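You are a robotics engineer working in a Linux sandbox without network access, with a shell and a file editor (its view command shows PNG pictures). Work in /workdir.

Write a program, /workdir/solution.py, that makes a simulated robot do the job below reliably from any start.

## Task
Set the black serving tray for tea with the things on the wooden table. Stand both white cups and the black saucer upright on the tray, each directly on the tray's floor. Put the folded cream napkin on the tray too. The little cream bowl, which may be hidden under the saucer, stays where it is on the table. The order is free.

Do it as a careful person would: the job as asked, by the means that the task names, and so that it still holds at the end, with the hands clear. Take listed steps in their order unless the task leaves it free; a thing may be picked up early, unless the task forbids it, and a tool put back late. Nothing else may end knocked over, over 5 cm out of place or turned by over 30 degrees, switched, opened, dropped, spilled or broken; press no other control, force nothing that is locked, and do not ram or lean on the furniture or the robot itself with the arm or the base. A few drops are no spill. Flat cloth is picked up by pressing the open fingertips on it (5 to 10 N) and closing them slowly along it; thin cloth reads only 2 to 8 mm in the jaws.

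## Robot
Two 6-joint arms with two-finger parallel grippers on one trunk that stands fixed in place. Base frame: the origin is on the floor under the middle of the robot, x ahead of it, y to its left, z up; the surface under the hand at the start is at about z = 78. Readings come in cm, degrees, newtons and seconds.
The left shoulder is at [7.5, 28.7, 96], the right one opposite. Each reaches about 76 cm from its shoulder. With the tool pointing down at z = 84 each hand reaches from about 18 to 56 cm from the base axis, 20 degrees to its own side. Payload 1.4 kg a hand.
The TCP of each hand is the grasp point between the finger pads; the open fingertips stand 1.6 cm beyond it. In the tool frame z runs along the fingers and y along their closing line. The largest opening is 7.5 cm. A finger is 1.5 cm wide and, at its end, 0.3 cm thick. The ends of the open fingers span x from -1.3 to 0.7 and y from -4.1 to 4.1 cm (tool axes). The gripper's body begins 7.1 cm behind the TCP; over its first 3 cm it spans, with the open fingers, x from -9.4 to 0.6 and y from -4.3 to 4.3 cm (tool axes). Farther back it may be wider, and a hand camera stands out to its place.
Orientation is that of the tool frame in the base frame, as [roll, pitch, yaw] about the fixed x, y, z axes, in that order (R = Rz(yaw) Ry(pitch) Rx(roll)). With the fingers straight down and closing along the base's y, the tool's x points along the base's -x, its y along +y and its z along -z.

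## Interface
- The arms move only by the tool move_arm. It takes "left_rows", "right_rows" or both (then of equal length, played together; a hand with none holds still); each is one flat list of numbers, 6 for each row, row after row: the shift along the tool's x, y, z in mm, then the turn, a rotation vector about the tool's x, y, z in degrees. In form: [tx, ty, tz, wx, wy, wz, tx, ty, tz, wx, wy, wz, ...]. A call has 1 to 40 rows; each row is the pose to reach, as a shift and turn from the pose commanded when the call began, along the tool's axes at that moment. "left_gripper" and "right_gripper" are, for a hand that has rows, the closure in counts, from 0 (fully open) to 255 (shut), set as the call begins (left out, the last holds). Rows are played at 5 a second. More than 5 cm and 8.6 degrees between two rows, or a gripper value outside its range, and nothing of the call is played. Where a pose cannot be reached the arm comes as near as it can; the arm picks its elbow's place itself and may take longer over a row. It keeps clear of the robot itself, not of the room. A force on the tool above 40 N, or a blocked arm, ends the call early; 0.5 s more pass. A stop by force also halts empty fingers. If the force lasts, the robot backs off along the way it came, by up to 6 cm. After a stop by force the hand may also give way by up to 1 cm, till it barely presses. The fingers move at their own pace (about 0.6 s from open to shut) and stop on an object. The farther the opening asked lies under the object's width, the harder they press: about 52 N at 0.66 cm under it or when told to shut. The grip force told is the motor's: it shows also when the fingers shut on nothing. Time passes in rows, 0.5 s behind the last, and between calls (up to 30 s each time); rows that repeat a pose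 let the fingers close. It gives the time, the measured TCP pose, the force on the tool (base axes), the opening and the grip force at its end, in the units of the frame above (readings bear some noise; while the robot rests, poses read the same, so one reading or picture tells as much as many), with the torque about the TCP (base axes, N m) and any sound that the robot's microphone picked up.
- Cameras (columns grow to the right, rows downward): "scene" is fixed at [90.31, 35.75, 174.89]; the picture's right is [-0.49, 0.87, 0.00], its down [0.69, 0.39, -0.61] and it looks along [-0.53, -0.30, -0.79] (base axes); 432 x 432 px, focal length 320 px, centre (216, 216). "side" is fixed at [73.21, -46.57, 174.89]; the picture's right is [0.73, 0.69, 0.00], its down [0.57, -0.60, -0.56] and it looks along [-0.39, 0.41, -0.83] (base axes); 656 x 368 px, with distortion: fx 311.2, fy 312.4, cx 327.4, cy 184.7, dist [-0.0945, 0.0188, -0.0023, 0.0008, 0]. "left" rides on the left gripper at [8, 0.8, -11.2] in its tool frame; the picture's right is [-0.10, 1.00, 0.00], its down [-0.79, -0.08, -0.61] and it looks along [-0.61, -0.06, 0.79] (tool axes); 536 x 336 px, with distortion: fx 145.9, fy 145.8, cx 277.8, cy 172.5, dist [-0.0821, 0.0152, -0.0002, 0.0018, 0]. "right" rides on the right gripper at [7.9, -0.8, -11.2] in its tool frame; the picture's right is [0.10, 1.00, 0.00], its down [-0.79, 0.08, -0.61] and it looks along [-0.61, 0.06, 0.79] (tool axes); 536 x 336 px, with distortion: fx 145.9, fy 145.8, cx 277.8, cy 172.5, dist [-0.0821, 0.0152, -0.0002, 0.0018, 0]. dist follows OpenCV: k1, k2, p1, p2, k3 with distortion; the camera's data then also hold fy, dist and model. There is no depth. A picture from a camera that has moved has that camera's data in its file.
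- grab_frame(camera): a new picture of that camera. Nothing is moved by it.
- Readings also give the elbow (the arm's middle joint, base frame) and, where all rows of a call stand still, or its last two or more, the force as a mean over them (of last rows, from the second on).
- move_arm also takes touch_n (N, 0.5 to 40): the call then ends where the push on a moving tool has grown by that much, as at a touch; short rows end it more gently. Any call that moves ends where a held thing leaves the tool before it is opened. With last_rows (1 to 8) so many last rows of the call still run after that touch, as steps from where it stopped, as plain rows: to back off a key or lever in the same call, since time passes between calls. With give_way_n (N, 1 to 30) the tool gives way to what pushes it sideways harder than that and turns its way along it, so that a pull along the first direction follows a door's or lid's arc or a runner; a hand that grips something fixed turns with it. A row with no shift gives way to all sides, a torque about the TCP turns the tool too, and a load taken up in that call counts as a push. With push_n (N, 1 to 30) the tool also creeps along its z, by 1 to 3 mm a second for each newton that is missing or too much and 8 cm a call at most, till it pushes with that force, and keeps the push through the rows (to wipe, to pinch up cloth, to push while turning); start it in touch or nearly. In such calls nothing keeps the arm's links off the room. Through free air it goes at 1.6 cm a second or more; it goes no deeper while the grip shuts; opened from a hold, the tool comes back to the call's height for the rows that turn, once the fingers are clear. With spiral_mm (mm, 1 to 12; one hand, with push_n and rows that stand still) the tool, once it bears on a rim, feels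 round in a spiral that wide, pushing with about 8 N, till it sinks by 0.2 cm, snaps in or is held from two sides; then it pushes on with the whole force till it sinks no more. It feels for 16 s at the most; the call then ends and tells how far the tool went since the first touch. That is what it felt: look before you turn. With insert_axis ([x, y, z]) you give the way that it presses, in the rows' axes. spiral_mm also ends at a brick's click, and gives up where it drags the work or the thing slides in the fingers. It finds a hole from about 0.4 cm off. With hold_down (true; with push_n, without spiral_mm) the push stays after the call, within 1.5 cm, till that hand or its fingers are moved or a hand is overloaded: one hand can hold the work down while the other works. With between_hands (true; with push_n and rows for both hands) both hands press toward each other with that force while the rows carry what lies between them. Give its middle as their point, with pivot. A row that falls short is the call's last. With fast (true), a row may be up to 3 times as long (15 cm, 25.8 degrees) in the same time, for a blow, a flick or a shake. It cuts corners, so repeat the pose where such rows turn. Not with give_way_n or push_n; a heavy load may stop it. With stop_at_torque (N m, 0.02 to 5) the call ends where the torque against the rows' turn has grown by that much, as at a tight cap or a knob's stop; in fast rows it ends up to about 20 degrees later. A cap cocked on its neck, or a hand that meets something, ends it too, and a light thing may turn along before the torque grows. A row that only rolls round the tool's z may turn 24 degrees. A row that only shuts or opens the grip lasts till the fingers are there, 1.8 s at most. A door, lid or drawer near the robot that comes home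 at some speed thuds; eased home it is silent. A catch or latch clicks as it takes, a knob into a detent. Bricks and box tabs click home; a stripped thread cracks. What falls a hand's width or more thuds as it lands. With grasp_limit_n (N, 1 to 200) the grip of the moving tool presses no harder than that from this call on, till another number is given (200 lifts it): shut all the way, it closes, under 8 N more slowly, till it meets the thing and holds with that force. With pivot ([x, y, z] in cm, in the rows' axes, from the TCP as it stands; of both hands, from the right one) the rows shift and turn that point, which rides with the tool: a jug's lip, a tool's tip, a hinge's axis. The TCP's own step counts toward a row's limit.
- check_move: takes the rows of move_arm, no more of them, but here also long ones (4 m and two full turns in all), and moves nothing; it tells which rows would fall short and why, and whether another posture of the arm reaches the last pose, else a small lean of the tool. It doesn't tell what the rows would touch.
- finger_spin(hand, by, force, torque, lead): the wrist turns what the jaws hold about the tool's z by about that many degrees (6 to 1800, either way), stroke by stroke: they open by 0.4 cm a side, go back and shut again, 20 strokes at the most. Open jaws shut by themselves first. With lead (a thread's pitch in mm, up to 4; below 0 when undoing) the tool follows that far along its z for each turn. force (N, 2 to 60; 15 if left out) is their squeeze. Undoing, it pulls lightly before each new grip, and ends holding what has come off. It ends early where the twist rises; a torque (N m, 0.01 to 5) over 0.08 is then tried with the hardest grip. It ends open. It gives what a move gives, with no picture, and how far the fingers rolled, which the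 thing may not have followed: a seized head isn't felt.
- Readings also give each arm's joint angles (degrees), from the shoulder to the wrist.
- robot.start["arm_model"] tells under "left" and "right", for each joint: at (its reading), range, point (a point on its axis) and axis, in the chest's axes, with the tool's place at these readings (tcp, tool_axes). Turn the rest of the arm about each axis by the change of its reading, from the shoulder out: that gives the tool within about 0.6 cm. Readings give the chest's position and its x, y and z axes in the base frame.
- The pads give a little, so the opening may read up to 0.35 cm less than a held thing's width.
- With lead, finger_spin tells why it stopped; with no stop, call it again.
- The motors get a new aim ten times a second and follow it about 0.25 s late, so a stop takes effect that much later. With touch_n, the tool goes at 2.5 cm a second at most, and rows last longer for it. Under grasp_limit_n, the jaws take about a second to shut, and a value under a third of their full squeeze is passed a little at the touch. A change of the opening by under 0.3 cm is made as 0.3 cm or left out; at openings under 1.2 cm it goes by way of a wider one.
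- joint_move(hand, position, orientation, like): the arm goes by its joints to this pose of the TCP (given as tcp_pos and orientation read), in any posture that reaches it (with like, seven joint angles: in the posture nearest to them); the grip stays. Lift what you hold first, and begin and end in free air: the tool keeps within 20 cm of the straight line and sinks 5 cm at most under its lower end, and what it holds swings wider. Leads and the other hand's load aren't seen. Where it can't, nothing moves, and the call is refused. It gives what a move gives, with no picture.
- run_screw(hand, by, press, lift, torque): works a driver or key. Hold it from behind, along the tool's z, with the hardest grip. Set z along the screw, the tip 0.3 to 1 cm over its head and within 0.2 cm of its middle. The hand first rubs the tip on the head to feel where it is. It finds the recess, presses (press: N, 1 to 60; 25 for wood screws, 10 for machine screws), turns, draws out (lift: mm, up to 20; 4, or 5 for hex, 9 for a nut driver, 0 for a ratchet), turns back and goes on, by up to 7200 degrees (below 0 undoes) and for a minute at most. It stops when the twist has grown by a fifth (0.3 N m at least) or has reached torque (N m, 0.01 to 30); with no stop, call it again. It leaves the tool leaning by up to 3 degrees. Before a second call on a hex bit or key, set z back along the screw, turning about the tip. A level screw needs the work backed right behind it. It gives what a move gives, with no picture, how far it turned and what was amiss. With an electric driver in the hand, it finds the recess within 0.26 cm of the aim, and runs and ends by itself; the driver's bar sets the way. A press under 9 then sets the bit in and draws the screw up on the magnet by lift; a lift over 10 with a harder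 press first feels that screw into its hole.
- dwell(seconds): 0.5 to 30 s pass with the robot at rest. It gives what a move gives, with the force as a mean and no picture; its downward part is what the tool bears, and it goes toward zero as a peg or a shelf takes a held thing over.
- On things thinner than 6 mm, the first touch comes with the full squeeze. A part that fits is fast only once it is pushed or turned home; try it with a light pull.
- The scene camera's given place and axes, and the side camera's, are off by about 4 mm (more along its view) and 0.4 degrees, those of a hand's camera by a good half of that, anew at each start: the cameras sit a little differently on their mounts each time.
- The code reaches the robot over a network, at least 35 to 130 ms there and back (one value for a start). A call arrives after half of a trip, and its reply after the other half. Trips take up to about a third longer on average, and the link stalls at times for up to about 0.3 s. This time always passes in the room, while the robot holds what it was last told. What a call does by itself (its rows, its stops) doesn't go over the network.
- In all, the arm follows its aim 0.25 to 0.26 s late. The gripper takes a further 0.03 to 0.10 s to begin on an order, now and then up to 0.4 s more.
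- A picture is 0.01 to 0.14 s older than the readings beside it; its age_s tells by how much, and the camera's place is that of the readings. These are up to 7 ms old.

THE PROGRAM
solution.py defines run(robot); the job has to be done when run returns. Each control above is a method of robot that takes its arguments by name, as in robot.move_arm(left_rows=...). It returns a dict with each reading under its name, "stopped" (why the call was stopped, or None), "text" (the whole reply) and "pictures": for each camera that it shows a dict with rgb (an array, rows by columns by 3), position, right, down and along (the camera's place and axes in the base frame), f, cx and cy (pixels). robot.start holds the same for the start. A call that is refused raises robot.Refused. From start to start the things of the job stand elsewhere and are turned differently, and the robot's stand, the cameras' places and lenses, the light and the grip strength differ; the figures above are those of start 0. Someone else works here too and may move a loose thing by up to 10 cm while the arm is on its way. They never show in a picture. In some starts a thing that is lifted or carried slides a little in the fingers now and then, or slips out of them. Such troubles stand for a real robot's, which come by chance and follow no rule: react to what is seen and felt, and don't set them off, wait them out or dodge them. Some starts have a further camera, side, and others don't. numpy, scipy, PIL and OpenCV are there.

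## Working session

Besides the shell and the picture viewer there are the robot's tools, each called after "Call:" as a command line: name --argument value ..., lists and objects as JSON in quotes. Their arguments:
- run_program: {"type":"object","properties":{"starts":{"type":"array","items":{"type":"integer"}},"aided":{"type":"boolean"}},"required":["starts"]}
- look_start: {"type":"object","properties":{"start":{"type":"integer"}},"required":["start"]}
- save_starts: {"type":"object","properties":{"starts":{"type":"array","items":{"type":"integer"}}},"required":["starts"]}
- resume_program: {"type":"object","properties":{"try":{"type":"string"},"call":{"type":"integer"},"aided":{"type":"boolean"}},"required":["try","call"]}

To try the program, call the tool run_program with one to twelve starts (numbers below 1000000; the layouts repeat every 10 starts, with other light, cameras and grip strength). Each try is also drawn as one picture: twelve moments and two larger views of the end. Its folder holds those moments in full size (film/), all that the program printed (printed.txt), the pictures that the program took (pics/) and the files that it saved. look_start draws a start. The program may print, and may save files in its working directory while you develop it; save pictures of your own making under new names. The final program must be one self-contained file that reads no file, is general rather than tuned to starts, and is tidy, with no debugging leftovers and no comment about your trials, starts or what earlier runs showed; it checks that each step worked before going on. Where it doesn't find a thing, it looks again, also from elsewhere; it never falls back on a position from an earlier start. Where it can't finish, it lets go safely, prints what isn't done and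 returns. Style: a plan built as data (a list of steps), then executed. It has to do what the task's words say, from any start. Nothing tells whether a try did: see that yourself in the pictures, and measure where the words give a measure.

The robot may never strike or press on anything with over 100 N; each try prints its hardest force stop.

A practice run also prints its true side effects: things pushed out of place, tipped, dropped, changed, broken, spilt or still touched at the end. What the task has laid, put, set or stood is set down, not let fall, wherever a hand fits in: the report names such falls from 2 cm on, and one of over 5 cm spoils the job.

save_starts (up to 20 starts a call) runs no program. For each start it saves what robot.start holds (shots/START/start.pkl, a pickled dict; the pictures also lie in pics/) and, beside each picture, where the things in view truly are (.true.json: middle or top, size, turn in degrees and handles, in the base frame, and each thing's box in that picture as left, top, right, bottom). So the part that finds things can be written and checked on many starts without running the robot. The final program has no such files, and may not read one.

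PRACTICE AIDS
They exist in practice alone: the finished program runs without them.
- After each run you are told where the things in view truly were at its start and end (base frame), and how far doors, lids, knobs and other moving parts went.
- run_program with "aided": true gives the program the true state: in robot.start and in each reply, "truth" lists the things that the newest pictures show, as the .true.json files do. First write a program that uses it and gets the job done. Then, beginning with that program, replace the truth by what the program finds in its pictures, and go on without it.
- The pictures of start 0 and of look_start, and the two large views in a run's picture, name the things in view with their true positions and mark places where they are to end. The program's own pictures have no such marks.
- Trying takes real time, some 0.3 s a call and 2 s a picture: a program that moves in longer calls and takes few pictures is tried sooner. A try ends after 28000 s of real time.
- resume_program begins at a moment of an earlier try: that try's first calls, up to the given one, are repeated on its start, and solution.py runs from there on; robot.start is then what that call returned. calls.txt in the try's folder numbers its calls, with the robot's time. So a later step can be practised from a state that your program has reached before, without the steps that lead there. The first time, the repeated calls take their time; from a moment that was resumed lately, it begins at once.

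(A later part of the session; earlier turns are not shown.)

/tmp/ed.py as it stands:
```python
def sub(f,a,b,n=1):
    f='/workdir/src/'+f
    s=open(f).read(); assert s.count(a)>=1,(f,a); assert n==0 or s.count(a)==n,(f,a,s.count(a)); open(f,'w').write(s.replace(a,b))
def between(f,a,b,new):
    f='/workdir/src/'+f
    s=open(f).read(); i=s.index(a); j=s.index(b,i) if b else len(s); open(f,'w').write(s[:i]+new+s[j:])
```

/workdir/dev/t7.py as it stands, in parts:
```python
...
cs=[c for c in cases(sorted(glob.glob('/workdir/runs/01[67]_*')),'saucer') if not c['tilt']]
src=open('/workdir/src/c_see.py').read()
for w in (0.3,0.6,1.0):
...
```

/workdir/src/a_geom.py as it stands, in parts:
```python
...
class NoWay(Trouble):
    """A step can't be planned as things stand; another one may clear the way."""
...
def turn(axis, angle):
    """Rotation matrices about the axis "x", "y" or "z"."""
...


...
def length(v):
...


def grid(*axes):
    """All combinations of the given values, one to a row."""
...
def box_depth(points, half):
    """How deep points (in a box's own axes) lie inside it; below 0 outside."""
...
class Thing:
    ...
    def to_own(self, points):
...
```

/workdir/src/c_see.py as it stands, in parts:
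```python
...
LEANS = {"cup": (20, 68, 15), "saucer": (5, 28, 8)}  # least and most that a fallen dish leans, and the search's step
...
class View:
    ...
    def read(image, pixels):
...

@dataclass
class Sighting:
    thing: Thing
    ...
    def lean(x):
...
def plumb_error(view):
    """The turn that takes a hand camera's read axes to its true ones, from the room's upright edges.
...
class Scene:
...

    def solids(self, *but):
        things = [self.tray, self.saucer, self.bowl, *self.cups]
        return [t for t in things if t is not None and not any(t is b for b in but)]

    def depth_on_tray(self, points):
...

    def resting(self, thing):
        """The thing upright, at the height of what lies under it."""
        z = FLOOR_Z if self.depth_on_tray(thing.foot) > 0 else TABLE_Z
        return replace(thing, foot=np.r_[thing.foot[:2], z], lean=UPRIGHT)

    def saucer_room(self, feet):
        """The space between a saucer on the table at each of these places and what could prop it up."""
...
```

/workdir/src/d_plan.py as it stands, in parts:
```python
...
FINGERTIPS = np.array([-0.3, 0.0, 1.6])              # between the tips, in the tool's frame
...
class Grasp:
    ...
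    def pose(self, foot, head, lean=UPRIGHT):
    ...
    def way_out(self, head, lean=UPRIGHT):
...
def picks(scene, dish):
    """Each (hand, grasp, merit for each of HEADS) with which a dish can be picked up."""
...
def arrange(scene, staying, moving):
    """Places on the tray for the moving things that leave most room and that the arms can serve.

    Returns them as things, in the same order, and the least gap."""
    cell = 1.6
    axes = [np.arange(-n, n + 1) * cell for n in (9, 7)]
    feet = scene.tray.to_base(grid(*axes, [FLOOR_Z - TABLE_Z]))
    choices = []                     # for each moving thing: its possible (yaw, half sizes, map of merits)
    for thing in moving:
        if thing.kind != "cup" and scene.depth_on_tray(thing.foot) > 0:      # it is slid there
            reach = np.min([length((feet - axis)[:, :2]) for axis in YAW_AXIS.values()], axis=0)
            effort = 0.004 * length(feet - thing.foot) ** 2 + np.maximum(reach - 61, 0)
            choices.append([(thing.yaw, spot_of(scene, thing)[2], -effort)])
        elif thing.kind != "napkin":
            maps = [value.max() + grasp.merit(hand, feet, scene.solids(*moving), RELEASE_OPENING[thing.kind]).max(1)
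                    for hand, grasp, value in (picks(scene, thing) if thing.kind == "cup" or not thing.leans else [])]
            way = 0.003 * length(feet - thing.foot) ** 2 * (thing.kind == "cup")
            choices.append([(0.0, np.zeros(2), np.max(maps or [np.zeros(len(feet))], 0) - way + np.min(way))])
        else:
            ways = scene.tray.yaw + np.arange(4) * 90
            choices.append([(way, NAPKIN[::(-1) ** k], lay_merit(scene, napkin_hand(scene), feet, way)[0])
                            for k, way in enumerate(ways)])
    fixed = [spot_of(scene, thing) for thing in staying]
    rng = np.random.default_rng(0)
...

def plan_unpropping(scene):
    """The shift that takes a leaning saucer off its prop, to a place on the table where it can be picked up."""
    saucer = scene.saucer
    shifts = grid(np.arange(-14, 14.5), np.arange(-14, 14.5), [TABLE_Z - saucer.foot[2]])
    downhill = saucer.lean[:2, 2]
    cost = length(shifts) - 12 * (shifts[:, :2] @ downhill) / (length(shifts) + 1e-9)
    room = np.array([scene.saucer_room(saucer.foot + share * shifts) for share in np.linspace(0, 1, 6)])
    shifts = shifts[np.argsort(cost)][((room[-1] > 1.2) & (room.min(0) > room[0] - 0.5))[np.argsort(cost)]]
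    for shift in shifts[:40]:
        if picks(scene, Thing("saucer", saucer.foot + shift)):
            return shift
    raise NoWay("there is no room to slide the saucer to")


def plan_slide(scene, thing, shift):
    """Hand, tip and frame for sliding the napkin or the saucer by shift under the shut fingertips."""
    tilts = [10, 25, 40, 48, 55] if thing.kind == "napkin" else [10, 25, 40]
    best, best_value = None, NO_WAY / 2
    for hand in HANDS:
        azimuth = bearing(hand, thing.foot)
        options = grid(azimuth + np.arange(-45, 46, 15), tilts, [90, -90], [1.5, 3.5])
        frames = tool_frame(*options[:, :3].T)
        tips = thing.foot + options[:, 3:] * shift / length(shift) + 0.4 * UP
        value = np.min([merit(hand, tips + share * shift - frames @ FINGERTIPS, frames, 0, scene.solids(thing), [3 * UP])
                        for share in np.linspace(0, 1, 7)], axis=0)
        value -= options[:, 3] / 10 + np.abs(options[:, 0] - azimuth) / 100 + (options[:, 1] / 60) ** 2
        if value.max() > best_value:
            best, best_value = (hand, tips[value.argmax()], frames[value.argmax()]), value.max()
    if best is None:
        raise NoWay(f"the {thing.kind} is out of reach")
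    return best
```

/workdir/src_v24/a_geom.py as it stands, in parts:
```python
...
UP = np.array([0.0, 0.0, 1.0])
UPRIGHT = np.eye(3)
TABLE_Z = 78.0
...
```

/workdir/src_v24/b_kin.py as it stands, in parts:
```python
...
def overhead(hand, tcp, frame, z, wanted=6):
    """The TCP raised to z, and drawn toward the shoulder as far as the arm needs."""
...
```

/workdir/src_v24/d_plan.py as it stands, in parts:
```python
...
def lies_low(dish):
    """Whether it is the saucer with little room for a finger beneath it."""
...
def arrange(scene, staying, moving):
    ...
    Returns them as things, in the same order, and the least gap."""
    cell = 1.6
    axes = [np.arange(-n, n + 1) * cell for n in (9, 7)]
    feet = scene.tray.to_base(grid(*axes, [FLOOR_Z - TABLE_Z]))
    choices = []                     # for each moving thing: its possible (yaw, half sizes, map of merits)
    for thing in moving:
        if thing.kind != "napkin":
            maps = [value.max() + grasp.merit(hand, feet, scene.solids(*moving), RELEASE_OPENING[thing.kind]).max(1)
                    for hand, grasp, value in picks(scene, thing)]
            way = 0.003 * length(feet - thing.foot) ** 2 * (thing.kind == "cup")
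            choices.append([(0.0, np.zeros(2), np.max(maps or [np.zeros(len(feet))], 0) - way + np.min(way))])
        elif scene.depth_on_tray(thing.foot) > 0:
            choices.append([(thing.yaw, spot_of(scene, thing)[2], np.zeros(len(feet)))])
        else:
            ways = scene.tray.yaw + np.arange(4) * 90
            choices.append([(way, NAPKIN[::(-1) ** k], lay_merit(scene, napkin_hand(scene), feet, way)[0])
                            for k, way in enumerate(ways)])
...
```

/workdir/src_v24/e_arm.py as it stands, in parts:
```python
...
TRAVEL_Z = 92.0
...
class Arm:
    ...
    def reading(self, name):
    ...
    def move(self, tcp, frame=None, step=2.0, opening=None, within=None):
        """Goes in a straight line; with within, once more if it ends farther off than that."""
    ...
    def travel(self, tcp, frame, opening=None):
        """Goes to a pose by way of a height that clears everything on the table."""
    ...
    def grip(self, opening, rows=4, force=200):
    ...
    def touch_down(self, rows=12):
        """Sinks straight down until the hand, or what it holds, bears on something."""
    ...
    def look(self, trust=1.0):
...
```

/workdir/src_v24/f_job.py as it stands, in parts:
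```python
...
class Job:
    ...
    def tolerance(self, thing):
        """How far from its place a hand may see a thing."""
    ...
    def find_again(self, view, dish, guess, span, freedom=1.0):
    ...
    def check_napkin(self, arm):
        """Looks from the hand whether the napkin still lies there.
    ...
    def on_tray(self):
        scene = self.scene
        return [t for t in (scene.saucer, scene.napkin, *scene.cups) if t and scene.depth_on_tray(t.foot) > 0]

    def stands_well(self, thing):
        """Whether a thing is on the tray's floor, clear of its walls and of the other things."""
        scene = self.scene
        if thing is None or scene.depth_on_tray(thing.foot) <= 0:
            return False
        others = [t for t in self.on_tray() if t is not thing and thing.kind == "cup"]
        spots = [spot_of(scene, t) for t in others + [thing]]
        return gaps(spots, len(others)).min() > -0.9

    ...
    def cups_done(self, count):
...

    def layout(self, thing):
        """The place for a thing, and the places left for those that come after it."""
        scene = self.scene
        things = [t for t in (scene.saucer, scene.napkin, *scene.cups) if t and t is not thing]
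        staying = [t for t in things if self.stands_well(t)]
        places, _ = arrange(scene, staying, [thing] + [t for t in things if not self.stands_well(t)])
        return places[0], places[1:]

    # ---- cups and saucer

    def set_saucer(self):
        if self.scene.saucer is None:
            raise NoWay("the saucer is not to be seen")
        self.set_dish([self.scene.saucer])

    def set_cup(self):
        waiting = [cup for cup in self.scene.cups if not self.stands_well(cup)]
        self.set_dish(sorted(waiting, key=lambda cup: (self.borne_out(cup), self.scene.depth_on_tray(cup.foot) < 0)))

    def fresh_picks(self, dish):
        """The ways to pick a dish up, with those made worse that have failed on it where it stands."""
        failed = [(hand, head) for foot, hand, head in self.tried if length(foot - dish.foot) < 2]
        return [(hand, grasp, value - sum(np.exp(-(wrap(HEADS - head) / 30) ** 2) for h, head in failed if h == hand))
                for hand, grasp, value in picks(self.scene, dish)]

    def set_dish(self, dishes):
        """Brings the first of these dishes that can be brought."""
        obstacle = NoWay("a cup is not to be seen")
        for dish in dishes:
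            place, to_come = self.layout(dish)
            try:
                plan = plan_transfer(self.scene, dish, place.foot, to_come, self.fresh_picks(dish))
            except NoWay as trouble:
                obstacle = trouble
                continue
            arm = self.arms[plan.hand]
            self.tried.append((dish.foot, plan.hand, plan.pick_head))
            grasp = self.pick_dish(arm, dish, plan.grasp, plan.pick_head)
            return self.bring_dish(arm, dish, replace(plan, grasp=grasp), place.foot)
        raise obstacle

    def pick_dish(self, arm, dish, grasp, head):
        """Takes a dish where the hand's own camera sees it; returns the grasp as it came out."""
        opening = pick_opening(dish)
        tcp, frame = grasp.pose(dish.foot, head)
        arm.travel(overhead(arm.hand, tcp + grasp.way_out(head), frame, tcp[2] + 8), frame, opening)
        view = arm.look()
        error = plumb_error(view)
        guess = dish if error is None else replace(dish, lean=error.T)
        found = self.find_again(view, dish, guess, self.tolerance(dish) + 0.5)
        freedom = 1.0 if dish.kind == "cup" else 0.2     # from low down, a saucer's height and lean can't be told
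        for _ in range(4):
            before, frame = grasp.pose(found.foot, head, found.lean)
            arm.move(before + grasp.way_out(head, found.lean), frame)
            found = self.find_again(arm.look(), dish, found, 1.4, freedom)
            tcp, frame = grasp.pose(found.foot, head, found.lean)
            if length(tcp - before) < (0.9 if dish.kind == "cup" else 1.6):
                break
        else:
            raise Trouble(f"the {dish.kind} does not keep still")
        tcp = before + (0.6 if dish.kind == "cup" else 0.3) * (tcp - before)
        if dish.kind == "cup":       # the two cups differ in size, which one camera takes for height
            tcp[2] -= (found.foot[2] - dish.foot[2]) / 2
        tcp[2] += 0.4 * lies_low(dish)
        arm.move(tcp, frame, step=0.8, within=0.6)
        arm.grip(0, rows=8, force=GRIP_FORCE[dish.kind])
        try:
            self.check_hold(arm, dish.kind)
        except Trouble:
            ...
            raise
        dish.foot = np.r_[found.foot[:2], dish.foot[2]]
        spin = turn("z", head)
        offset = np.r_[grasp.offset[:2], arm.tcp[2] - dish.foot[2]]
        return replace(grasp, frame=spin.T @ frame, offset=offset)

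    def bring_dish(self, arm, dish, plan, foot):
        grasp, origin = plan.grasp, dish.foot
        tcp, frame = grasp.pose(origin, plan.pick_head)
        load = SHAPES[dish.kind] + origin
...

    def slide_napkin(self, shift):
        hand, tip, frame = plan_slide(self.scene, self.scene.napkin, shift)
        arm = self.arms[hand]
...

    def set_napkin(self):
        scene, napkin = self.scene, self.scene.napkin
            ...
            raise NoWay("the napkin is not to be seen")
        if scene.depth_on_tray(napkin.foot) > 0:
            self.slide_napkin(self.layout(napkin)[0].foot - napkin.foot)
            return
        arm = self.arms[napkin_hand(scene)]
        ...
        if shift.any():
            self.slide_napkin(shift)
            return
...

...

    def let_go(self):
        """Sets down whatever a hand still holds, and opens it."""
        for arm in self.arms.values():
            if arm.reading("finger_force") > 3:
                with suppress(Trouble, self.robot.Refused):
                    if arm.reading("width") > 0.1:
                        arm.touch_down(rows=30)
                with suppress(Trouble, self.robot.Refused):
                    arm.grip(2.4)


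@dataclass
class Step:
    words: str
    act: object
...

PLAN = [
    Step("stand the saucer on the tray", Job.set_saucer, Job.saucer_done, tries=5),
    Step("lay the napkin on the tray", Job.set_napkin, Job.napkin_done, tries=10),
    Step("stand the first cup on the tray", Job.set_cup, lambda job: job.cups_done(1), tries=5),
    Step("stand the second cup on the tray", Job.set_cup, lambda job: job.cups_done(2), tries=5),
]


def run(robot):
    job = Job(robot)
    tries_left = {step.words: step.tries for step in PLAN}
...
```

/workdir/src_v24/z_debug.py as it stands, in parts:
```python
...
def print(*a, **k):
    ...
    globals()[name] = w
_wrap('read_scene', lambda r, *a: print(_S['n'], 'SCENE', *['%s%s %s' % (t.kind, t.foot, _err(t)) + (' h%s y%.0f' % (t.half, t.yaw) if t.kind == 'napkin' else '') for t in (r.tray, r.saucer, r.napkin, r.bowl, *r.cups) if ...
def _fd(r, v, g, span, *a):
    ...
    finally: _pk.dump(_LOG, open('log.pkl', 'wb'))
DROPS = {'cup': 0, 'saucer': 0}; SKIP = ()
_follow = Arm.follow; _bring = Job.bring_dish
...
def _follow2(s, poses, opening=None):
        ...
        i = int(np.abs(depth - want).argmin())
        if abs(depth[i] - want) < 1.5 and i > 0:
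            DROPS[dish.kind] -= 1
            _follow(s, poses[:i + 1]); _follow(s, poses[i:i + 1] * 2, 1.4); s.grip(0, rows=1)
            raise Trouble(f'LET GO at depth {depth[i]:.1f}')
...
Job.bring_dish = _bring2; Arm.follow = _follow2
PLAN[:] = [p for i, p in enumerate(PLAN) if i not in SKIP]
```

```bash
cd /workdir; for f in runs/02[01]_*/dbg.txt; do echo -n "$(dirname $f | cut -c6-) "; grep ARRANGE $f | sed 's/.*gap //' | tr '\n' ' '; echo; done; echo; for f in runs/02[23]_*/dbg.txt; do echo -n "$(dirname $f | cut -c6-) "; grep ARRANGE $f | sed 's/.*gap //' | tr '\n' ' '; echo; done
```

```text
020_start20 0.9 0.9 1.1 2.3 2.3 3.8 
020_start21 1.0 1.7 2.5 3.2 
020_start22 1.2 1.1 1.6 1.6 
020_start23 1.3 0.9 1.9 1.9 1.9 1.9 1.9 1.9 1.9 1.9 1.9 1.9 
020_start24 1.1 1.1 1.1 1.1 1.1 1.1 -0.3 -0.2 -0.2 
020_start25 1.2 1.0 1.8 1.7 
020_start26 0.9 1.2 1.4 1.7 3.3 
020_start27 1.7 1.4 1.4 2.0 
020_start28 0.8 1.3 1.7 1.7 1.7 
020_start29 0.8 0.7 2.2 2.9 2.9 
021_start23 1.3 1.1 2.0 1.8 1.8 1.8 
021_start24 1.1 1.2 0.5 0.7 
021_start30 0.9 1.1 1.3 1.3 
021_start31 1.0 1.2 2.1 3.5 
021_start32 1.2 1.5 2.0 2.0 
021_start33 1.2 1.2 2.0 3.0 3.0 
021_start34 1.2 1.0 0.6 1.8 1.6 1.8 
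021_start35 1.3 1.0 1.6 1.6 
021_start36 0.9 1.2 1.5 1.5 1.9 
021_start37 1.7 1.7 1.6 1.6 1.4 
021_start38 1.2 1.0 1.6 1.6 
021_start39 0.8 0.7 2.6 2.6 

022_start40 0.9 
022_start41 1.0 
022_start42 1.2 1.2 1.2 
022_start43 1.3 
022_start44 1.2 
022_start45 1.2 
022_start46 0.9 
022_start47 1.6 1.5 1.5 1.4 
023_start50 1.0 1.3 1.3 1.3 
023_start51 1.2 1.2 1.2 1.1 1.2 0.9 0.9 0.9 0.9 
023_start52 1.2 1.3 1.3 0.8 0.8 
023_start53 1.3 0.9 
023_start54 1.2 
023_start55 1.3 1.2 1.2 1.2 1.2 1.2 1.2 
023_start56 1.2 1.2 0.6 1.0 
023_start58 1.3 1.3 1.2 1.0 1.0 1.0 1.0 
```

```bash
cd /workdir/src; python3 - <<'E'
exec(open('/tmp/ed.py').read())
sub('c_see.py','''    def resting(self, thing):''','''    def can_slide(self, thing):
        """Whether it is the napkin or the saucer, with its lowest part on the tray's floor."""
        return thing.kind != "cup" and self.depth_on_tray(thing.foot + 12 * thing.lean[:, 2]) > 0

    def resting(self, thing):''')
sub('d_plan.py','''        if thing.kind != "cup" and scene.depth_on_tray(thing.foot) > 0:      # it is slid there
''','''        if scene.can_slide(thing):
''')
sub('d_plan.py','''(picks(scene, thing) if thing.kind == "cup" or not thing.leans else [])]''','''picks(scene, thing)]''')
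between('d_plan.py','def plan_unpropping(','def plan_slide(','''def plan_freeing(scene):
    """The shift that takes the saucer clear of other things, to a place on the table where it can be picked up."""
    saucer, napkin = scene.saucer, scene.napkin
    shifts = grid(np.arange(-16, 17), np.arange(-16, 17), [TABLE_Z - saucer.foot[2]])
    room = np.array([scene.saucer_room(saucer.foot + share * shifts) for share in np.linspace(0, 1, 6)])
    shifts = shifts[(room[-1] > 1.5) & (room.min(0) > min(room[0, 0], 0) - 0.5) & (length(shifts) > 2)]
    cost = length(shifts) - 12 * shifts[:, :2] @ saucer.lean[:2, 2] / length(shifts)     # downhill is easier
    if napkin:
        cost += 2 * np.maximum(box_depth(napkin.to_own(saucer.foot + shifts), napkin.half) + 5, 0)
    for shift in shifts[np.argsort(cost)][:300:2]:
        if picks(scene, Thing("saucer", saucer.foot + shift)):
            return shift
    raise NoWay("there is no room to slide the saucer to")


''')
sub('d_plan.py',"options[:, 3:] * shift / length(shift)","options[:, 3:] * shift / (length(shift) + 1e-6)")
# job
sub('f_job.py','''        if thing is None or scene.depth_on_tray(thing.foot) <= 0:
''','''        if thing is None or thing.leans or scene.depth_on_tray(thing.foot) <= 0:
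''')
sub('f_job.py','''"""Whether a thing is on the tray's floor, clear''','''"""Whether a thing is upright on the tray's floor, clear''')
sub('f_job.py','''        scene = self.scene
        return [t for t in (scene.saucer, scene.napkin, *scene.cups) if t and scene.depth_on_tray(t.foot) > 0]
''','''        return [thing for thing in self.scene.to_set() if self.scene.depth_on_tray(thing.foot) > 0]
''')
sub('c_see.py','''    def solids(self, *but):''','''    def to_set(self):
        return [thing for thing in (self.saucer, self.napkin, *self.cups) if thing]

    def solids(self, *but):''')
between('f_job.py','    def layout(self, thing):','    def set_cup(self):','''    def layout(self, thing):
        """The place for a thing, the places left for those that come after it, and the least gap."""
        others = [t for t in self.scene.to_set() if t is not thing]
        places, gap = arrange(self.scene, [t for t in others if self.stands_well(t)],
                              [thing] + [t for t in others if not self.stands_well(t)])
        return places[0], places[1:], gap

    def crowding(self):
        """The thing on the tray, if any, that has to move to leave room for the rest."""
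        things = self.scene.to_set()
        staying, moving = [t for t in things if self.stands_well(t)], [t for t in things if not self.stands_well(t)]
        gap = self.layout(moving[0])[2] if staying and moving else 0
        if gap > -0.3:
            return None
        better, thing = max(((self.layout(t)[2], t) for t in staying), key=itemgetter(0))
        return thing if better > gap + 0.7 else None

    def make_room(self):
        thing = self.crowding()
        if thing.kind == "cup":
            self.set_dish([thing])
        else:
            self.slide(thing, self.layout(thing)[0].foot - thing.foot)

    def slide(self, thing, shift):
        """Draws the napkin or the saucer along under the shut fingertips."""
        hand, tip, frame = plan_slide(self.scene, thing, shift)
        arm = self.arms[hand]
        tcp = tip - frame @ FINGERTIPS
        arm.travel(overhead(hand, tcp, frame, tcp[2] + 8), frame, opening=0)
        aside = self.check_napkin(arm)[0] if thing.kind == "napkin" else UP
        arm.move(tcp + aside + 1.5 * UP, frame, step=1.0)
        arm.touch_down()
        thing.foot = thing.foot + shift
        arm.move(arm.tcp + shift, step=0.5)
        arm.move(overhead(hand, arm.tcp, frame, arm.tcp[2] + 4), frame, step=0.7)

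    # ---- cups and saucer

    def set_saucer(self):
        scene, saucer = self.scene, self.scene.saucer
        if saucer is None:
            raise NoWay("the saucer is not to be seen")
        if scene.can_slide(saucer):
            self.slide(saucer, self.layout(saucer)[0].foot - saucer.foot)
        elif saucer.leans or lies_low(saucer) and not picks(scene, saucer):
            self.slide(saucer, plan_freeing(scene))
        else:
            self.set_dish([saucer])

''')
sub('f_job.py','''            place, to_come = self.layout(dish)
            try:
                plan = plan''','''            place, to_come, _ = self.layout(dish)
            try:
                plan = plan''')
sub('f_job.py','''                place, to_come = self.layout(dish)
                held''','''                place, to_come, _ = self.layout(dish)
                held''')
sub('f_job.py','''            return self.bring_dish(arm, dish, replace(plan, grasp=grasp), place.foot)
''','''            try:
                return self.bring_dish(arm, dish, replace(plan, grasp=grasp), place.foot)
            except Trouble:          # the next survey looks for it under the hand
                dish.foot = np.r_[(arm.tcp - arm.frame @ grasp.frame.T @ grasp.offset)[:2], TABLE_Z]
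                raise
''')
sub('f_job.py','''        tcp, frame = grasp.pose(dish.foot, head)
        arm.travel(overhead(arm.hand, tcp + grasp.way_out(head), frame, tcp[2] + 8), frame, opening)
        view = arm.look()
        error = plumb_error(view)
        guess = dish if error is None else replace(dish, lean=error.T)
        found = self.find_again(view, dish, guess, self.tolerance(dish) + 0.5)
''','''        tcp, frame = grasp.pose(dish.foot, head, dish.lean)
        arm.travel(overhead(arm.hand, tcp + grasp.way_out(head, dish.lean), frame, tcp[2] + 8), frame, opening)
        view = arm.look()
        error = plumb_error(view)
        upright = UPRIGHT if error is None else error.T
        guess = replace(dish, lean=upright @ dish.lean)
        found = self.find_again(view, dish, guess, self.tolerance(dish) + 0.5, 1.6 if dish.leans else 1.0)
''')
sub('f_job.py','''        tcp[2] += 0.4 * lies_low(dish)
''','''        tcp[2] += 0.4 * lies_low(dish)
        if dish.kind == "saucer":
            self.scene.handled = dish
''')
sub('f_job.py','''        dish.foot = np.r_[found.foot[:2], dish.foot[2]]
        spin = turn("z", head)
        offset''','''        spin = turn("z", head)
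        if dish.leans:               # the carrying turns it upright
            dish.foot, dish.lean = np.r_[(arm.tcp - spin @ grasp.offset)[:2], TABLE_Z], UPRIGHT
            arm.move(arm.tcp + 2.5 * UP, step=0.8)
            return replace(grasp, frame=spin.T @ upright @ spin @ grasp.frame)
        dish.foot = np.r_[found.foot[:2], dish.foot[2]]
        offset''')
between('f_job.py','    def slide_napkin(self, shift):','    def set_napkin(self):','')
sub('f_job.py','''        if scene.depth_on_tray(napkin.foot) > 0:
            self.slide_napkin(self.layout(napkin)[0].foot - napkin.foot)
''','''        if scene.can_slide(napkin):
            self.slide(napkin, self.layout(napkin)[0].foot - napkin.foot)
''')
sub('f_job.py','self.slide_napkin(shift)','self.slide(napkin, shift)')
between('f_job.py','    def let_go(self):','@dataclass\nclass Step','''    def let_go(self):
        """Sets down whatever a hand still holds, opens it, and draws it out from under the saucer."""
        for arm in self.arms.values():
            if arm.reading("finger_force") > 3 and arm.reading("width") > 0.1:
                with suppress(Trouble, self.robot.Refused):
                    arm.touch_down(rows=30)
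            if arm.reading("width") < 1.5 and arm.tcp[2] < TRAVEL_Z + 7:
                with suppress(Trouble, self.robot.Refused):
                    arm.grip(2.4)
                    if abs(arm.frame[2, 1]) > 0.6:
                        arm.move(arm.tcp - 4.5 * arm.frame[:, 2], step=0.7)


''')
between('f_job.py','PLAN = [','def run(robot)','''PLAN = [
    Step("make room on the tray", Job.make_room, lambda job: job.crowding() is None, tries=3),
    Step("stand the saucer on the tray", Job.set_saucer, Job.saucer_done, tries=8),
    Step("lay the napkin on the tray", Job.set_napkin, Job.napkin_done, tries=10),
    Step("stand the first cup on the tray", Job.set_cup, lambda job: job.cups_done(1), tries=7),
    Step("stand the second cup on the tray", Job.set_cup, lambda job: job.cups_done(2), tries=7),
]


''')
sub('z_debug.py',"PLAN[:] = [p for i, p in enumerate(PLAN) if i not in SKIP]","PLAN[:] = [p for i, p in enumerate(PLAN) if i not in SKIP]\n_wrap('plan_freeing', lambda r, *a: print('    FREE', r))\n_wrap('plan_slide', lambda r, s, t, sh: print('    SLIDE', t.kind, r[0], r[1], sh))")
sub('z_debug.py',"+ (' h%s y%.0f' % (t.half, t.yaw) if t.kind == 'napkin' else '')","+ (' h%s y%.0f' % (t.half, t.yaw) if t.kind == 'napkin' else '') + (' LEANS %s' % np.degrees(np.arcsin(t.lean[:2, 2])) if t.leans else '')")
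E
sed -n '/def let_go/,/^@dataclass/p' f_job.py
```

```text
    def let_go(self):
        """Sets down whatever a hand still holds, opens it, and draws it out from under the saucer."""
        for arm in self.arms.values():
            if arm.reading("finger_force") > 3 and arm.reading("width") > 0.1:
                with suppress(Trouble, self.robot.Refused):
                    arm.touch_down(rows=30)
            if arm.reading("width") < 1.5 and arm.tcp[2] < TRAVEL_Z + 7:
                with suppress(Trouble, self.robot.Refused):
                    arm.grip(2.4)
                    if abs(arm.frame[2, 1]) > 0.6:
                        arm.move(arm.tcp - 4.5 * arm.frame[:, 2], step=0.7)


@dataclass
```

```bash
cd /workdir/src; python3 - <<'E'
exec(open('/tmp/ed.py').read())
sub('f_job.py','''            if arm.reading("finger_force") > 3 and arm.reading("width") > 0.1:
                with suppress(Trouble, self.robot.Refused):
                    arm.touch_down(rows=30)
            if arm.reading("width") < 1.5 and arm.tcp[2] < TRAVEL_Z + 7:
                with suppress(Trouble, self.robot.Refused):
                    arm.grip(2.4)
                    if abs(arm.frame[2, 1]) > 0.6:
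                        arm.move(arm.tcp - 4.5 * arm.frame[:, 2], step=0.7)
''','''            if arm.reading("width") > 1.4:
                continue
            with suppress(Trouble, self.robot.Refused):
                if arm.reading("width") > 0.1:
                    arm.touch_down(rows=30)
            with suppress(Trouble, self.robot.Refused):
                arm.grip(2.4)
                if abs(arm.frame[2, 1]) > 0.6:
                    arm.move(arm.tcp - 4.5 * arm.frame[:, 2], step=0.7)
''')
sub('z_debug.py',"DROPS = {'cup': 0, 'saucer': 0}; SKIP = ()","DROPS = {'cup': 0, 'saucer': 1}; SKIP = (2, 3, 4)")
sub('z_debug.py','''        if abs(depth[i] - want) < 1.5 and i > 0:''','''        if dish.kind == 'saucer' and rng.random() < 0.35:
            i = int(rng.integers(1, 4)); want = depth[i]
        if abs(depth[i] - want) < 1.5 and i > 0:''')
sub('z_debug.py',"_follow(s, poses[i:i + 1] * 2, 1.4); s.grip(0, rows=1)","_follow(s, poses[i:i + 1] * 2, 1.4 if dish.kind == 'cup' else 3.0); s.grip(0, rows=1)")
E
../dev/mk.sh
```

```text
1708 ../solution.py
```

Call:
run_program --starts '[40,41,42,43,44,45,46,47,48,49]' --aided true

```text
start 40: the program ran to its end; ended at 96 s after 34 calls; force stops 0; side effects: none; picture: runs/030_start40/film.png
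truly, at the start (base frame, cm): saucer middle [53.0, -30.0, 82.1], turned -90.0 degrees; tray top [44.5, 11.0, 78.3], turned -11.0 degrees; small cup middle [42.1, 47.3, 81.1], turned 54.0 degrees; large cup middle [32.7, -29.5, 81.4], turned 135.0 degrees; napkin middle [72.9, -23.9, 78.2], its own corners [[71.5, -12.8, 78.1], [72.8, -13.4, 78.4], [71.4, -13.3, 78.2], [73.6, -12.9, 78.2]], 27% lying open; serving tray middle [44.5, 11.0, 79.2], turned -11.0 degrees; tasting bowl middle [53.0, -30.0, 79.5], turned -90.0 degrees
truly, at the end (base frame, cm): saucer middle [55.1, 12.4, 79.4], turned -9.0 degrees; tray top [44.6, 10.9, 78.3], turned -10.0 degrees; small cup middle [42.1, 47.3, 81.1], turned 54.0 degrees; large cup middle [32.7, -29.5, 81.4], turned 135.0 degrees; napkin middle [72.9, -23.9, 78.2], its own corners [[71.5, -12.8, 78.1], [72.8, -13.4, 78.4], [71.4, -13.3, 78.2], [73.6, -12.9, 78.2]], 27% lying open; teaspoon middle [21.5, 71.5, 86.7], turned -4.0 degrees; teaspoon middle [22.0, 76.2, 86.7], turned 3.0 degrees; tasting bowl middle [53.0, -30.0, 79.5], turned -89.0 degrees
16 Trying to stand the saucer on the tray: LET GO at depth -0.9.
34 The tray is set.

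start 41: the program ran to its end; ended at 80 s after 35 calls; force stops 0; side effects: saucer was let fall 4 cm into its place; picture: runs/030_start41/film.png
truly, at the start (base frame, cm): saucer middle [48.0, -40.0, 82.1], turned -90.0 degrees; tray top [37.9, -3.9, 78.3], turned -88.0 degrees; small cup middle [44.5, 30.2, 81.1], turned 136.0 degrees; large cup middle [28.0, -46.1, 81.4], turned 123.0 degrees; napkin middle [67.9, -33.9, 78.2], its own corners [[66.5, -22.7, 78.1], [67.8, -23.4, 78.4], [66.4, -23.3, 78.2], [68.6, -22.9, 78.2]], 27% lying open; serving tray middle [37.9, -3.9, 79.2], turned -88.0 degrees; tasting bowl middle [48.0, -40.0, 79.5], turned -90.0 degrees
truly, at the end (base frame, cm): saucer middle [49.0, -23.3, 81.5], turned -65.0 degrees; tray top [37.9, -3.9, 78.3], turned -88.0 degrees; small cup middle [44.5, 30.2, 81.1], turned 136.0 degrees; large cup middle [28.0, -46.1, 81.4], turned 123.0 degrees; napkin middle [67.9, -33.9, 78.2], its own corners [[66.5, -22.7, 78.1], [67.8, -23.4, 78.4], [66.4, -23.3, 78.2], [68.6, -22.9, 78.2]], 27% lying open; teaspoon middle [16.5, 61.5, 86.7], turned -4.0 degrees; teaspoon middle [17.0, 66.2, 86.7], turned 3.0 degrees; tasting bowl middle [48.0, -40.0, 79.5], turned -90.0 degrees; sugar bowl lid middle [49.5, 63.5, 93.6], turned -90.0 degrees; sugar bowl middle [49.5, 63.5, 89.2], turned -90.0 degrees
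15 Trying to stand the saucer on the tray: LET GO at depth -3.9.
21 Trying to stand the saucer on the tray: the saucer is out of reach.
23 Trying to stand the saucer on the tray: the saucer is out of reach.
25 Trying to stand the saucer on the tray: the saucer is out of reach.
27 Trying to stand the saucer on the tray: the saucer is out of reach.
29 Trying to stand the saucer on the tray: the saucer is out of reach.
31 Trying to stand the saucer on the tray: the saucer is out of reach.
33 Trying to stand the saucer on the tray: the saucer is out of reach.
35 Not done: stand the saucer on the tray.

start 42: the program ran to its end; ended at 138 s after 55 calls; force stops 0; side effects: none; picture: runs/030_start42/film.png
truly, at the start (base frame, cm): saucer middle [48.0, -40.0, 82.1], turned -90.0 degrees; tray top [47.1, -0.5, 78.3], turned 14.0 degrees; small cup middle [48.3, 26.9, 81.1], turned 13.0 degrees; large cup middle [32.7, -42.9, 81.4], turned 74.0 degrees; napkin middle [67.9, -33.9, 78.2], its own corners [[66.5, -22.8, 78.1], [67.8, -23.4, 78.4], [66.4, -23.3, 78.2], [68.6, -22.9, 78.2]], 27% lying open; serving tray middle [47.1, -0.5, 79.2], turned 14.0 degrees; tasting bowl middle [48.0, -40.0, 79.5], turned -90.0 degrees
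truly, at the end (base frame, cm): saucer middle [57.0, -5.2, 79.4], turned -64.0 degrees; tray top [47.1, -0.4, 78.3], turned 14.0 degrees; small cup middle [48.3, 26.9, 81.1], turned 13.0 degrees; large cup middle [32.7, -42.9, 81.4], turned 74.0 degrees; napkin middle [67.9, -33.9, 78.2], its own corners [[66.5, -22.8, 78.1], [67.8, -23.4, 78.4], [66.4, -23.3, 78.2], [68.6, -22.9, 78.2]], 27% lying open; teaspoon middle [16.5, 61.5, 86.7], turned -4.0 degrees; teaspoon middle [17.0, 66.2, 86.7], turned 3.0 degrees; tasting bowl middle [48.0, -40.0, 79.5], turned -90.0 degrees; sugar bowl lid middle [49.5, 63.5, 93.6], turned -90.0 degrees; sugar bowl middle [49.5, 63.5, 89.2], turned -90.0 degrees; tea box middle [17.0, 79.0, 125.9], turned -1.0 degrees
15 Trying to stand the saucer on the tray: LET GO at depth -4.7.
55 The tray is set.

start 43: the program ran to its end; ended at 151 s after 56 calls; force stops 0; side effects: none; picture: runs/030_start43/film.png
truly, at the start (base frame, cm): saucer middle [53.0, -40.0, 82.1], turned -90.0 degrees; tray top [50.5, -3.7, 78.3], turned 1.0 degrees; small cup middle [43.0, 26.1, 81.1], turned -143.0 degrees; large cup middle [28.3, -32.3, 81.4], turned 7.0 degrees; napkin middle [72.9, -33.9, 78.2], its own corners [[71.5, -22.8, 78.1], [72.8, -23.4, 78.4], [71.4, -23.3, 78.2], [73.6, -22.9, 78.2]], 27% lying open; serving tray middle [50.5, -3.7, 79.2], turned 1.0 degrees; tasting bowl middle [53.0, -40.0, 79.5], turned -90.0 degrees
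truly, at the end (base frame, cm): saucer middle [59.7, -9.0, 79.4], turned -67.0 degrees; tray top [50.5, -3.7, 78.3], turned 2.0 degrees; small cup middle [43.0, 26.1, 81.1], turned -143.0 degrees; large cup middle [28.3, -32.3, 81.4], turned 7.0 degrees; napkin middle [73.1, -34.0, 78.2], its own corners [[71.5, -22.9, 78.1], [72.9, -23.5, 78.4], [71.5, -23.5, 78.2], [73.7, -23.0, 78.2]], 27% lying open; teaspoon middle [21.5, 61.5, 86.7], turned -4.0 degrees; teaspoon middle [22.0, 66.2, 86.7], turned 3.0 degrees; tasting bowl middle [53.0, -40.0, 79.5], turned -90.0 degrees; sugar bowl lid middle [54.5, 63.5, 93.6], turned -90.0 degrees; sugar bowl middle [54.5, 63.5, 89.2], turned -90.0 degrees
16 Trying to stand the saucer on the tray: LET GO at depth -4.4.
56 The tray is set.

start 44: the program ran to its end; ended at 138 s after 54 calls; force stops 0; side effects: none; picture: runs/030_start44/film.png
truly, at the start (base frame, cm): saucer middle [53.0, -35.0, 82.1], turned -90.0 degrees; tray top [40.4, 6.2, 78.3], turned 175.0 degrees; small cup middle [58.3, 33.3, 81.1], turned -147.0 degrees; large cup middle [32.7, -26.4, 81.4], turned -37.0 degrees; napkin middle [72.9, -28.9, 78.2], its own corners [[71.5, -17.8, 78.1], [72.8, -18.4, 78.4], [71.4, -18.3, 78.2], [73.6, -17.9, 78.2]], 27% lying open; serving tray middle [40.4, 6.2, 79.2], turned 175.0 degrees; tasting bowl middle [53.0, -35.0, 79.5], turned -90.0 degrees
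truly, at the end (base frame, cm): saucer middle [50.0, -0.5, 79.4], turned -69.0 degrees; tray top [40.4, 6.2, 78.3], turned 175.0 degrees; small cup middle [58.3, 33.3, 81.1], turned -147.0 degrees; large cup middle [32.7, -26.4, 81.4], turned -37.0 degrees; napkin middle [72.9, -28.9, 78.2], its own corners [[71.5, -17.8, 78.1], [72.8, -18.4, 78.4], [71.4, -18.3, 78.2], [73.6, -17.9, 78.2]], 27% lying open; teaspoon middle [21.5, 66.5, 86.7], turned -4.0 degrees; teaspoon middle [22.0, 71.2, 86.7], turned 3.0 degrees; tasting bowl middle [53.0, -35.0, 79.5], turned -90.0 degrees; sugar bowl lid middle [54.5, 68.5, 93.6], turned -90.0 degrees; sugar bowl middle [54.5, 68.5, 89.2], turned -90.0 degrees
16 Trying to stand the saucer on the tray: LET GO at depth -2.8.
54 The tray is set.

start 45: the program ran to its end; ended at 133 s after 53 calls; force stops 0; side effects: none; picture: runs/030_start45/film.png
truly, at the start (base frame, cm): saucer middle [53.0, -40.0, 82.1], turned -90.0 degrees; tray top [52.8, -5.1, 78.3], turned -174.0 degrees; small cup middle [52.3, 26.6, 81.1], turned 104.0 degrees; large cup middle [33.0, -31.4, 81.4], turned -108.0 degrees; napkin middle [72.9, -33.9, 78.2], its own corners [[71.5, -22.8, 78.1], [72.8, -23.4, 78.4], [71.4, -23.3, 78.2], [73.6, -22.9, 78.2]], 27% lying open; serving tray middle [52.8, -5.1, 79.2], turned -174.0 degrees; tasting bowl middle [53.0, -40.0, 79.5], turned -90.0 degrees
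truly, at the end (base frame, cm): saucer middle [61.8, -9.5, 79.4], turned -2.0 degrees; tray top [52.8, -5.1, 78.3], turned -174.0 degrees; small cup middle [52.3, 26.6, 81.1], turned 104.0 degrees; large cup middle [33.0, -31.4, 81.4], turned -108.0 degrees; napkin middle [74.2, -34.9, 78.2], its own corners [[69.4, -24.7, 78.1], [70.6, -25.0, 78.4], [69.5, -25.3, 78.2], [71.5, -24.2, 78.2]], 27% lying open; teaspoon middle [21.5, 61.5, 86.7], turned -4.0 degrees; teaspoon middle [22.0, 66.2, 86.7], turned 3.0 degrees; tasting bowl middle [51.1, -41.3, 79.5], turned -95.0 degrees; sugar bowl lid middle [54.5, 63.5, 93.6], turned -90.0 degrees; sugar bowl middle [54.5, 63.5, 89.2], turned -90.0 degrees
16 Trying to stand the saucer on the tray: LET GO at depth -17.3.
53 The tray is set.

start 46: the program ran to its end; ended at 44 s after 22 calls; force stops 0; side effects: saucer was dropped, not set down; saucer was let fall 6 cm into its place; picture: runs/030_start46/film.png
truly, at the start (base frame, cm): saucer middle [53.0, -35.0, 82.1], turned -90.0 degrees; tray top [56.3, 3.6, 78.3], turned 176.0 degrees; small cup middle [38.8, 31.5, 81.1], turned -83.0 degrees; large cup middle [32.9, -28.6, 81.4], turned 158.0 degrees; napkin middle [72.9, -28.9, 78.2], its own corners [[71.5, -17.8, 78.1], [72.8, -18.4, 78.4], [71.4, -18.3, 78.2], [73.6, -17.9, 78.2]], 27% lying open; serving tray middle [56.3, 3.6, 79.2], turned 176.0 degrees; tasting bowl middle [53.0, -35.0, 79.5], turned -90.0 degrees
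truly, at the end (base frame, cm): saucer middle [66.9, -4.4, 79.4], turned -81.0 degrees; tray top [56.3, 3.6, 78.3], turned 176.0 degrees; small cup middle [38.8, 31.5, 81.1], turned -83.0 degrees; large cup middle [32.9, -28.6, 81.4], turned 158.0 degrees; napkin middle [72.9, -28.9, 78.2], its own corners [[71.5, -17.8, 78.1], [72.8, -18.4, 78.4], [71.4, -18.3, 78.2], [73.6, -17.9, 78.2]], 27% lying open; teaspoon middle [21.5, 66.5, 86.7], turned -4.0 degrees; tasting bowl middle [53.0, -35.0, 79.5], turned -90.0 degrees; sugar bowl lid middle [54.5, 68.5, 93.6], turned -90.0 degrees; sugar bowl middle [54.5, 68.5, 89.2], turned -90.0 degrees
16 Trying to stand the saucer on the tray: LET GO at depth -0.8.
22 The tray is set.

start 47: the program ran to its end; ended at 152 s after 62 calls; force stops 0; side effects: none; picture: runs/030_start47/film.png
truly, at the start (base frame, cm): saucer middle [53.0, -40.0, 82.1], turned -90.0 degrees; tray top [41.9, -5.4, 78.3], turned -95.0 degrees; small cup middle [43.8, 27.2, 81.1], turned -82.0 degrees; large cup middle [34.2, -36.4, 81.4], turned -27.0 degrees; napkin middle [72.9, -33.9, 78.2], its own corners [[71.5, -22.8, 78.1], [72.8, -23.4, 78.4], [71.4, -23.3, 78.2], [73.6, -22.9, 78.2]], 27% lying open; serving tray middle [41.9, -5.4, 79.2], turned -95.0 degrees; tasting bowl middle [53.0, -40.0, 79.5], turned -90.0 degrees
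truly, at the end (base frame, cm): saucer middle [47.4, 1.5, 79.4], turned -74.0 degrees; tray top [41.9, -5.4, 78.3], turned -95.0 degrees; small cup middle [43.8, 27.2, 81.1], turned -82.0 degrees; large cup middle [34.2, -36.4, 81.4], turned -27.0 degrees; napkin middle [73.1, -33.9, 78.2], its own corners [[71.8, -22.8, 78.1], [73.2, -23.4, 78.4], [71.7, -23.3, 78.2], [73.9, -22.9, 78.2]], 27% lying open; teaspoon middle [21.5, 61.5, 86.7], turned -4.0 degrees; tasting bowl middle [52.9, -40.5, 79.5], turned -90.0 degrees; sugar bowl lid middle [54.5, 63.5, 93.6], turned -90.0 degrees; sugar bowl middle [54.5, 63.5, 89.2], turned -90.0 degrees
16 Trying to stand the saucer on the tray: LET GO at depth -12.7.
62 The tray is set.

start 48: the program ran to its end; ended at 146 s after 57 calls; force stops 0; side effects: none; picture: runs/030_start48/film.png
truly, at the start (base frame, cm): saucer middle [53.0, -40.0, 82.1], turned -90.0 degrees; tray top [58.2, -3.8, 78.3], turned -9.0 degrees; small cup middle [43.3, 36.6, 81.1], turned -170.0 degrees; large cup middle [36.5, -38.0, 81.4], turned 60.0 degrees; napkin middle [72.9, -33.9, 78.2], its own corners [[71.5, -22.8, 78.1], [72.8, -23.4, 78.4], [71.4, -23.3, 78.2], [73.6, -22.9, 78.2]], 27% lying open; serving tray middle [58.2, -3.8, 79.2], turned -9.0 degrees; tasting bowl middle [53.0, -40.0, 79.5], turned -90.0 degrees
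truly, at the end (base frame, cm): saucer middle [68.0, -0.7, 79.4], turned -51.0 degrees; tray top [58.2, -3.8, 78.3], turned -9.0 degrees; small cup middle [43.3, 36.6, 81.1], turned -170.0 degrees; large cup middle [36.5, -38.0, 81.4], turned 60.0 degrees; napkin middle [72.9, -33.9, 78.2], its own corners [[71.5, -22.8, 78.1], [72.8, -23.4, 78.4], [71.4, -23.3, 78.2], [73.6, -22.9, 78.2]], 27% lying open; teaspoon middle [21.5, 61.5, 86.7], turned -4.0 degrees; teaspoon middle [22.0, 66.2, 86.7], turned 3.0 degrees; tasting bowl middle [52.7, -40.6, 79.5], turned -89.0 degrees; sugar bowl lid middle [54.5, 63.5, 93.6], turned -90.0 degrees; sugar bowl middle [54.5, 63.5, 89.2], turned -90.0 degrees; tea box middle [22.0, 79.0, 125.9], turned -1.0 degrees
16 Trying to stand the saucer on the tray: LET GO at depth -19.0.
57 The tray is set.

start 49: the program ran to its end; ended at 128 s after 44 calls; force stops 0; side effects: none; picture: runs/030_start49/film.png
truly, at the start (base frame, cm): saucer middle [53.0, -35.0, 82.1], turned -90.0 degrees; tray top [44.6, 0.8, 78.3], turned -82.0 degrees; small cup middle [39.5, 41.7, 81.1], turned 90.0 degrees; large cup middle [27.2, -41.5, 81.4], turned 138.0 degrees; napkin middle [72.9, -28.9, 78.2], its own corners [[71.5, -17.8, 78.1], [72.8, -18.4, 78.4], [71.4, -18.3, 78.2], [73.6, -17.9, 78.2]], 27% lying open; serving tray middle [44.6, 0.8, 79.2], turned -82.0 degrees; tasting bowl middle [53.0, -35.0, 79.5], turned -90.0 degrees
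truly, at the end (base frame, cm): saucer middle [51.7, -7.1, 79.4], turned -96.0 degrees; tray top [44.6, 0.8, 78.3], turned -82.0 degrees; small cup middle [39.5, 41.7, 81.1], turned 90.0 degrees; large cup middle [27.2, -41.5, 81.4], turned 138.0 degrees; napkin middle [72.9, -28.9, 78.2], its own corners [[71.5, -17.8, 78.1], [72.8, -18.4, 78.4], [71.4, -18.3, 78.2], [73.6, -17.9, 78.2]], 27% lying open; teaspoon middle [21.5, 66.5, 86.7], turned -4.0 degrees; teaspoon middle [22.0, 71.2, 86.7], turned 3.0 degrees; tasting bowl middle [53.0, -35.0, 79.5], turned -90.0 degrees; sugar bowl lid middle [54.5, 68.5, 93.6], turned -90.0 degrees; sugar bowl middle [54.5, 68.5, 89.2], turned -90.0 degrees
15 Trying to stand the saucer on the tray: LET GO at depth -2.7.
21 Trying to stand the saucer on the tray: the saucer is out of reach.
44 The tray is set.
```

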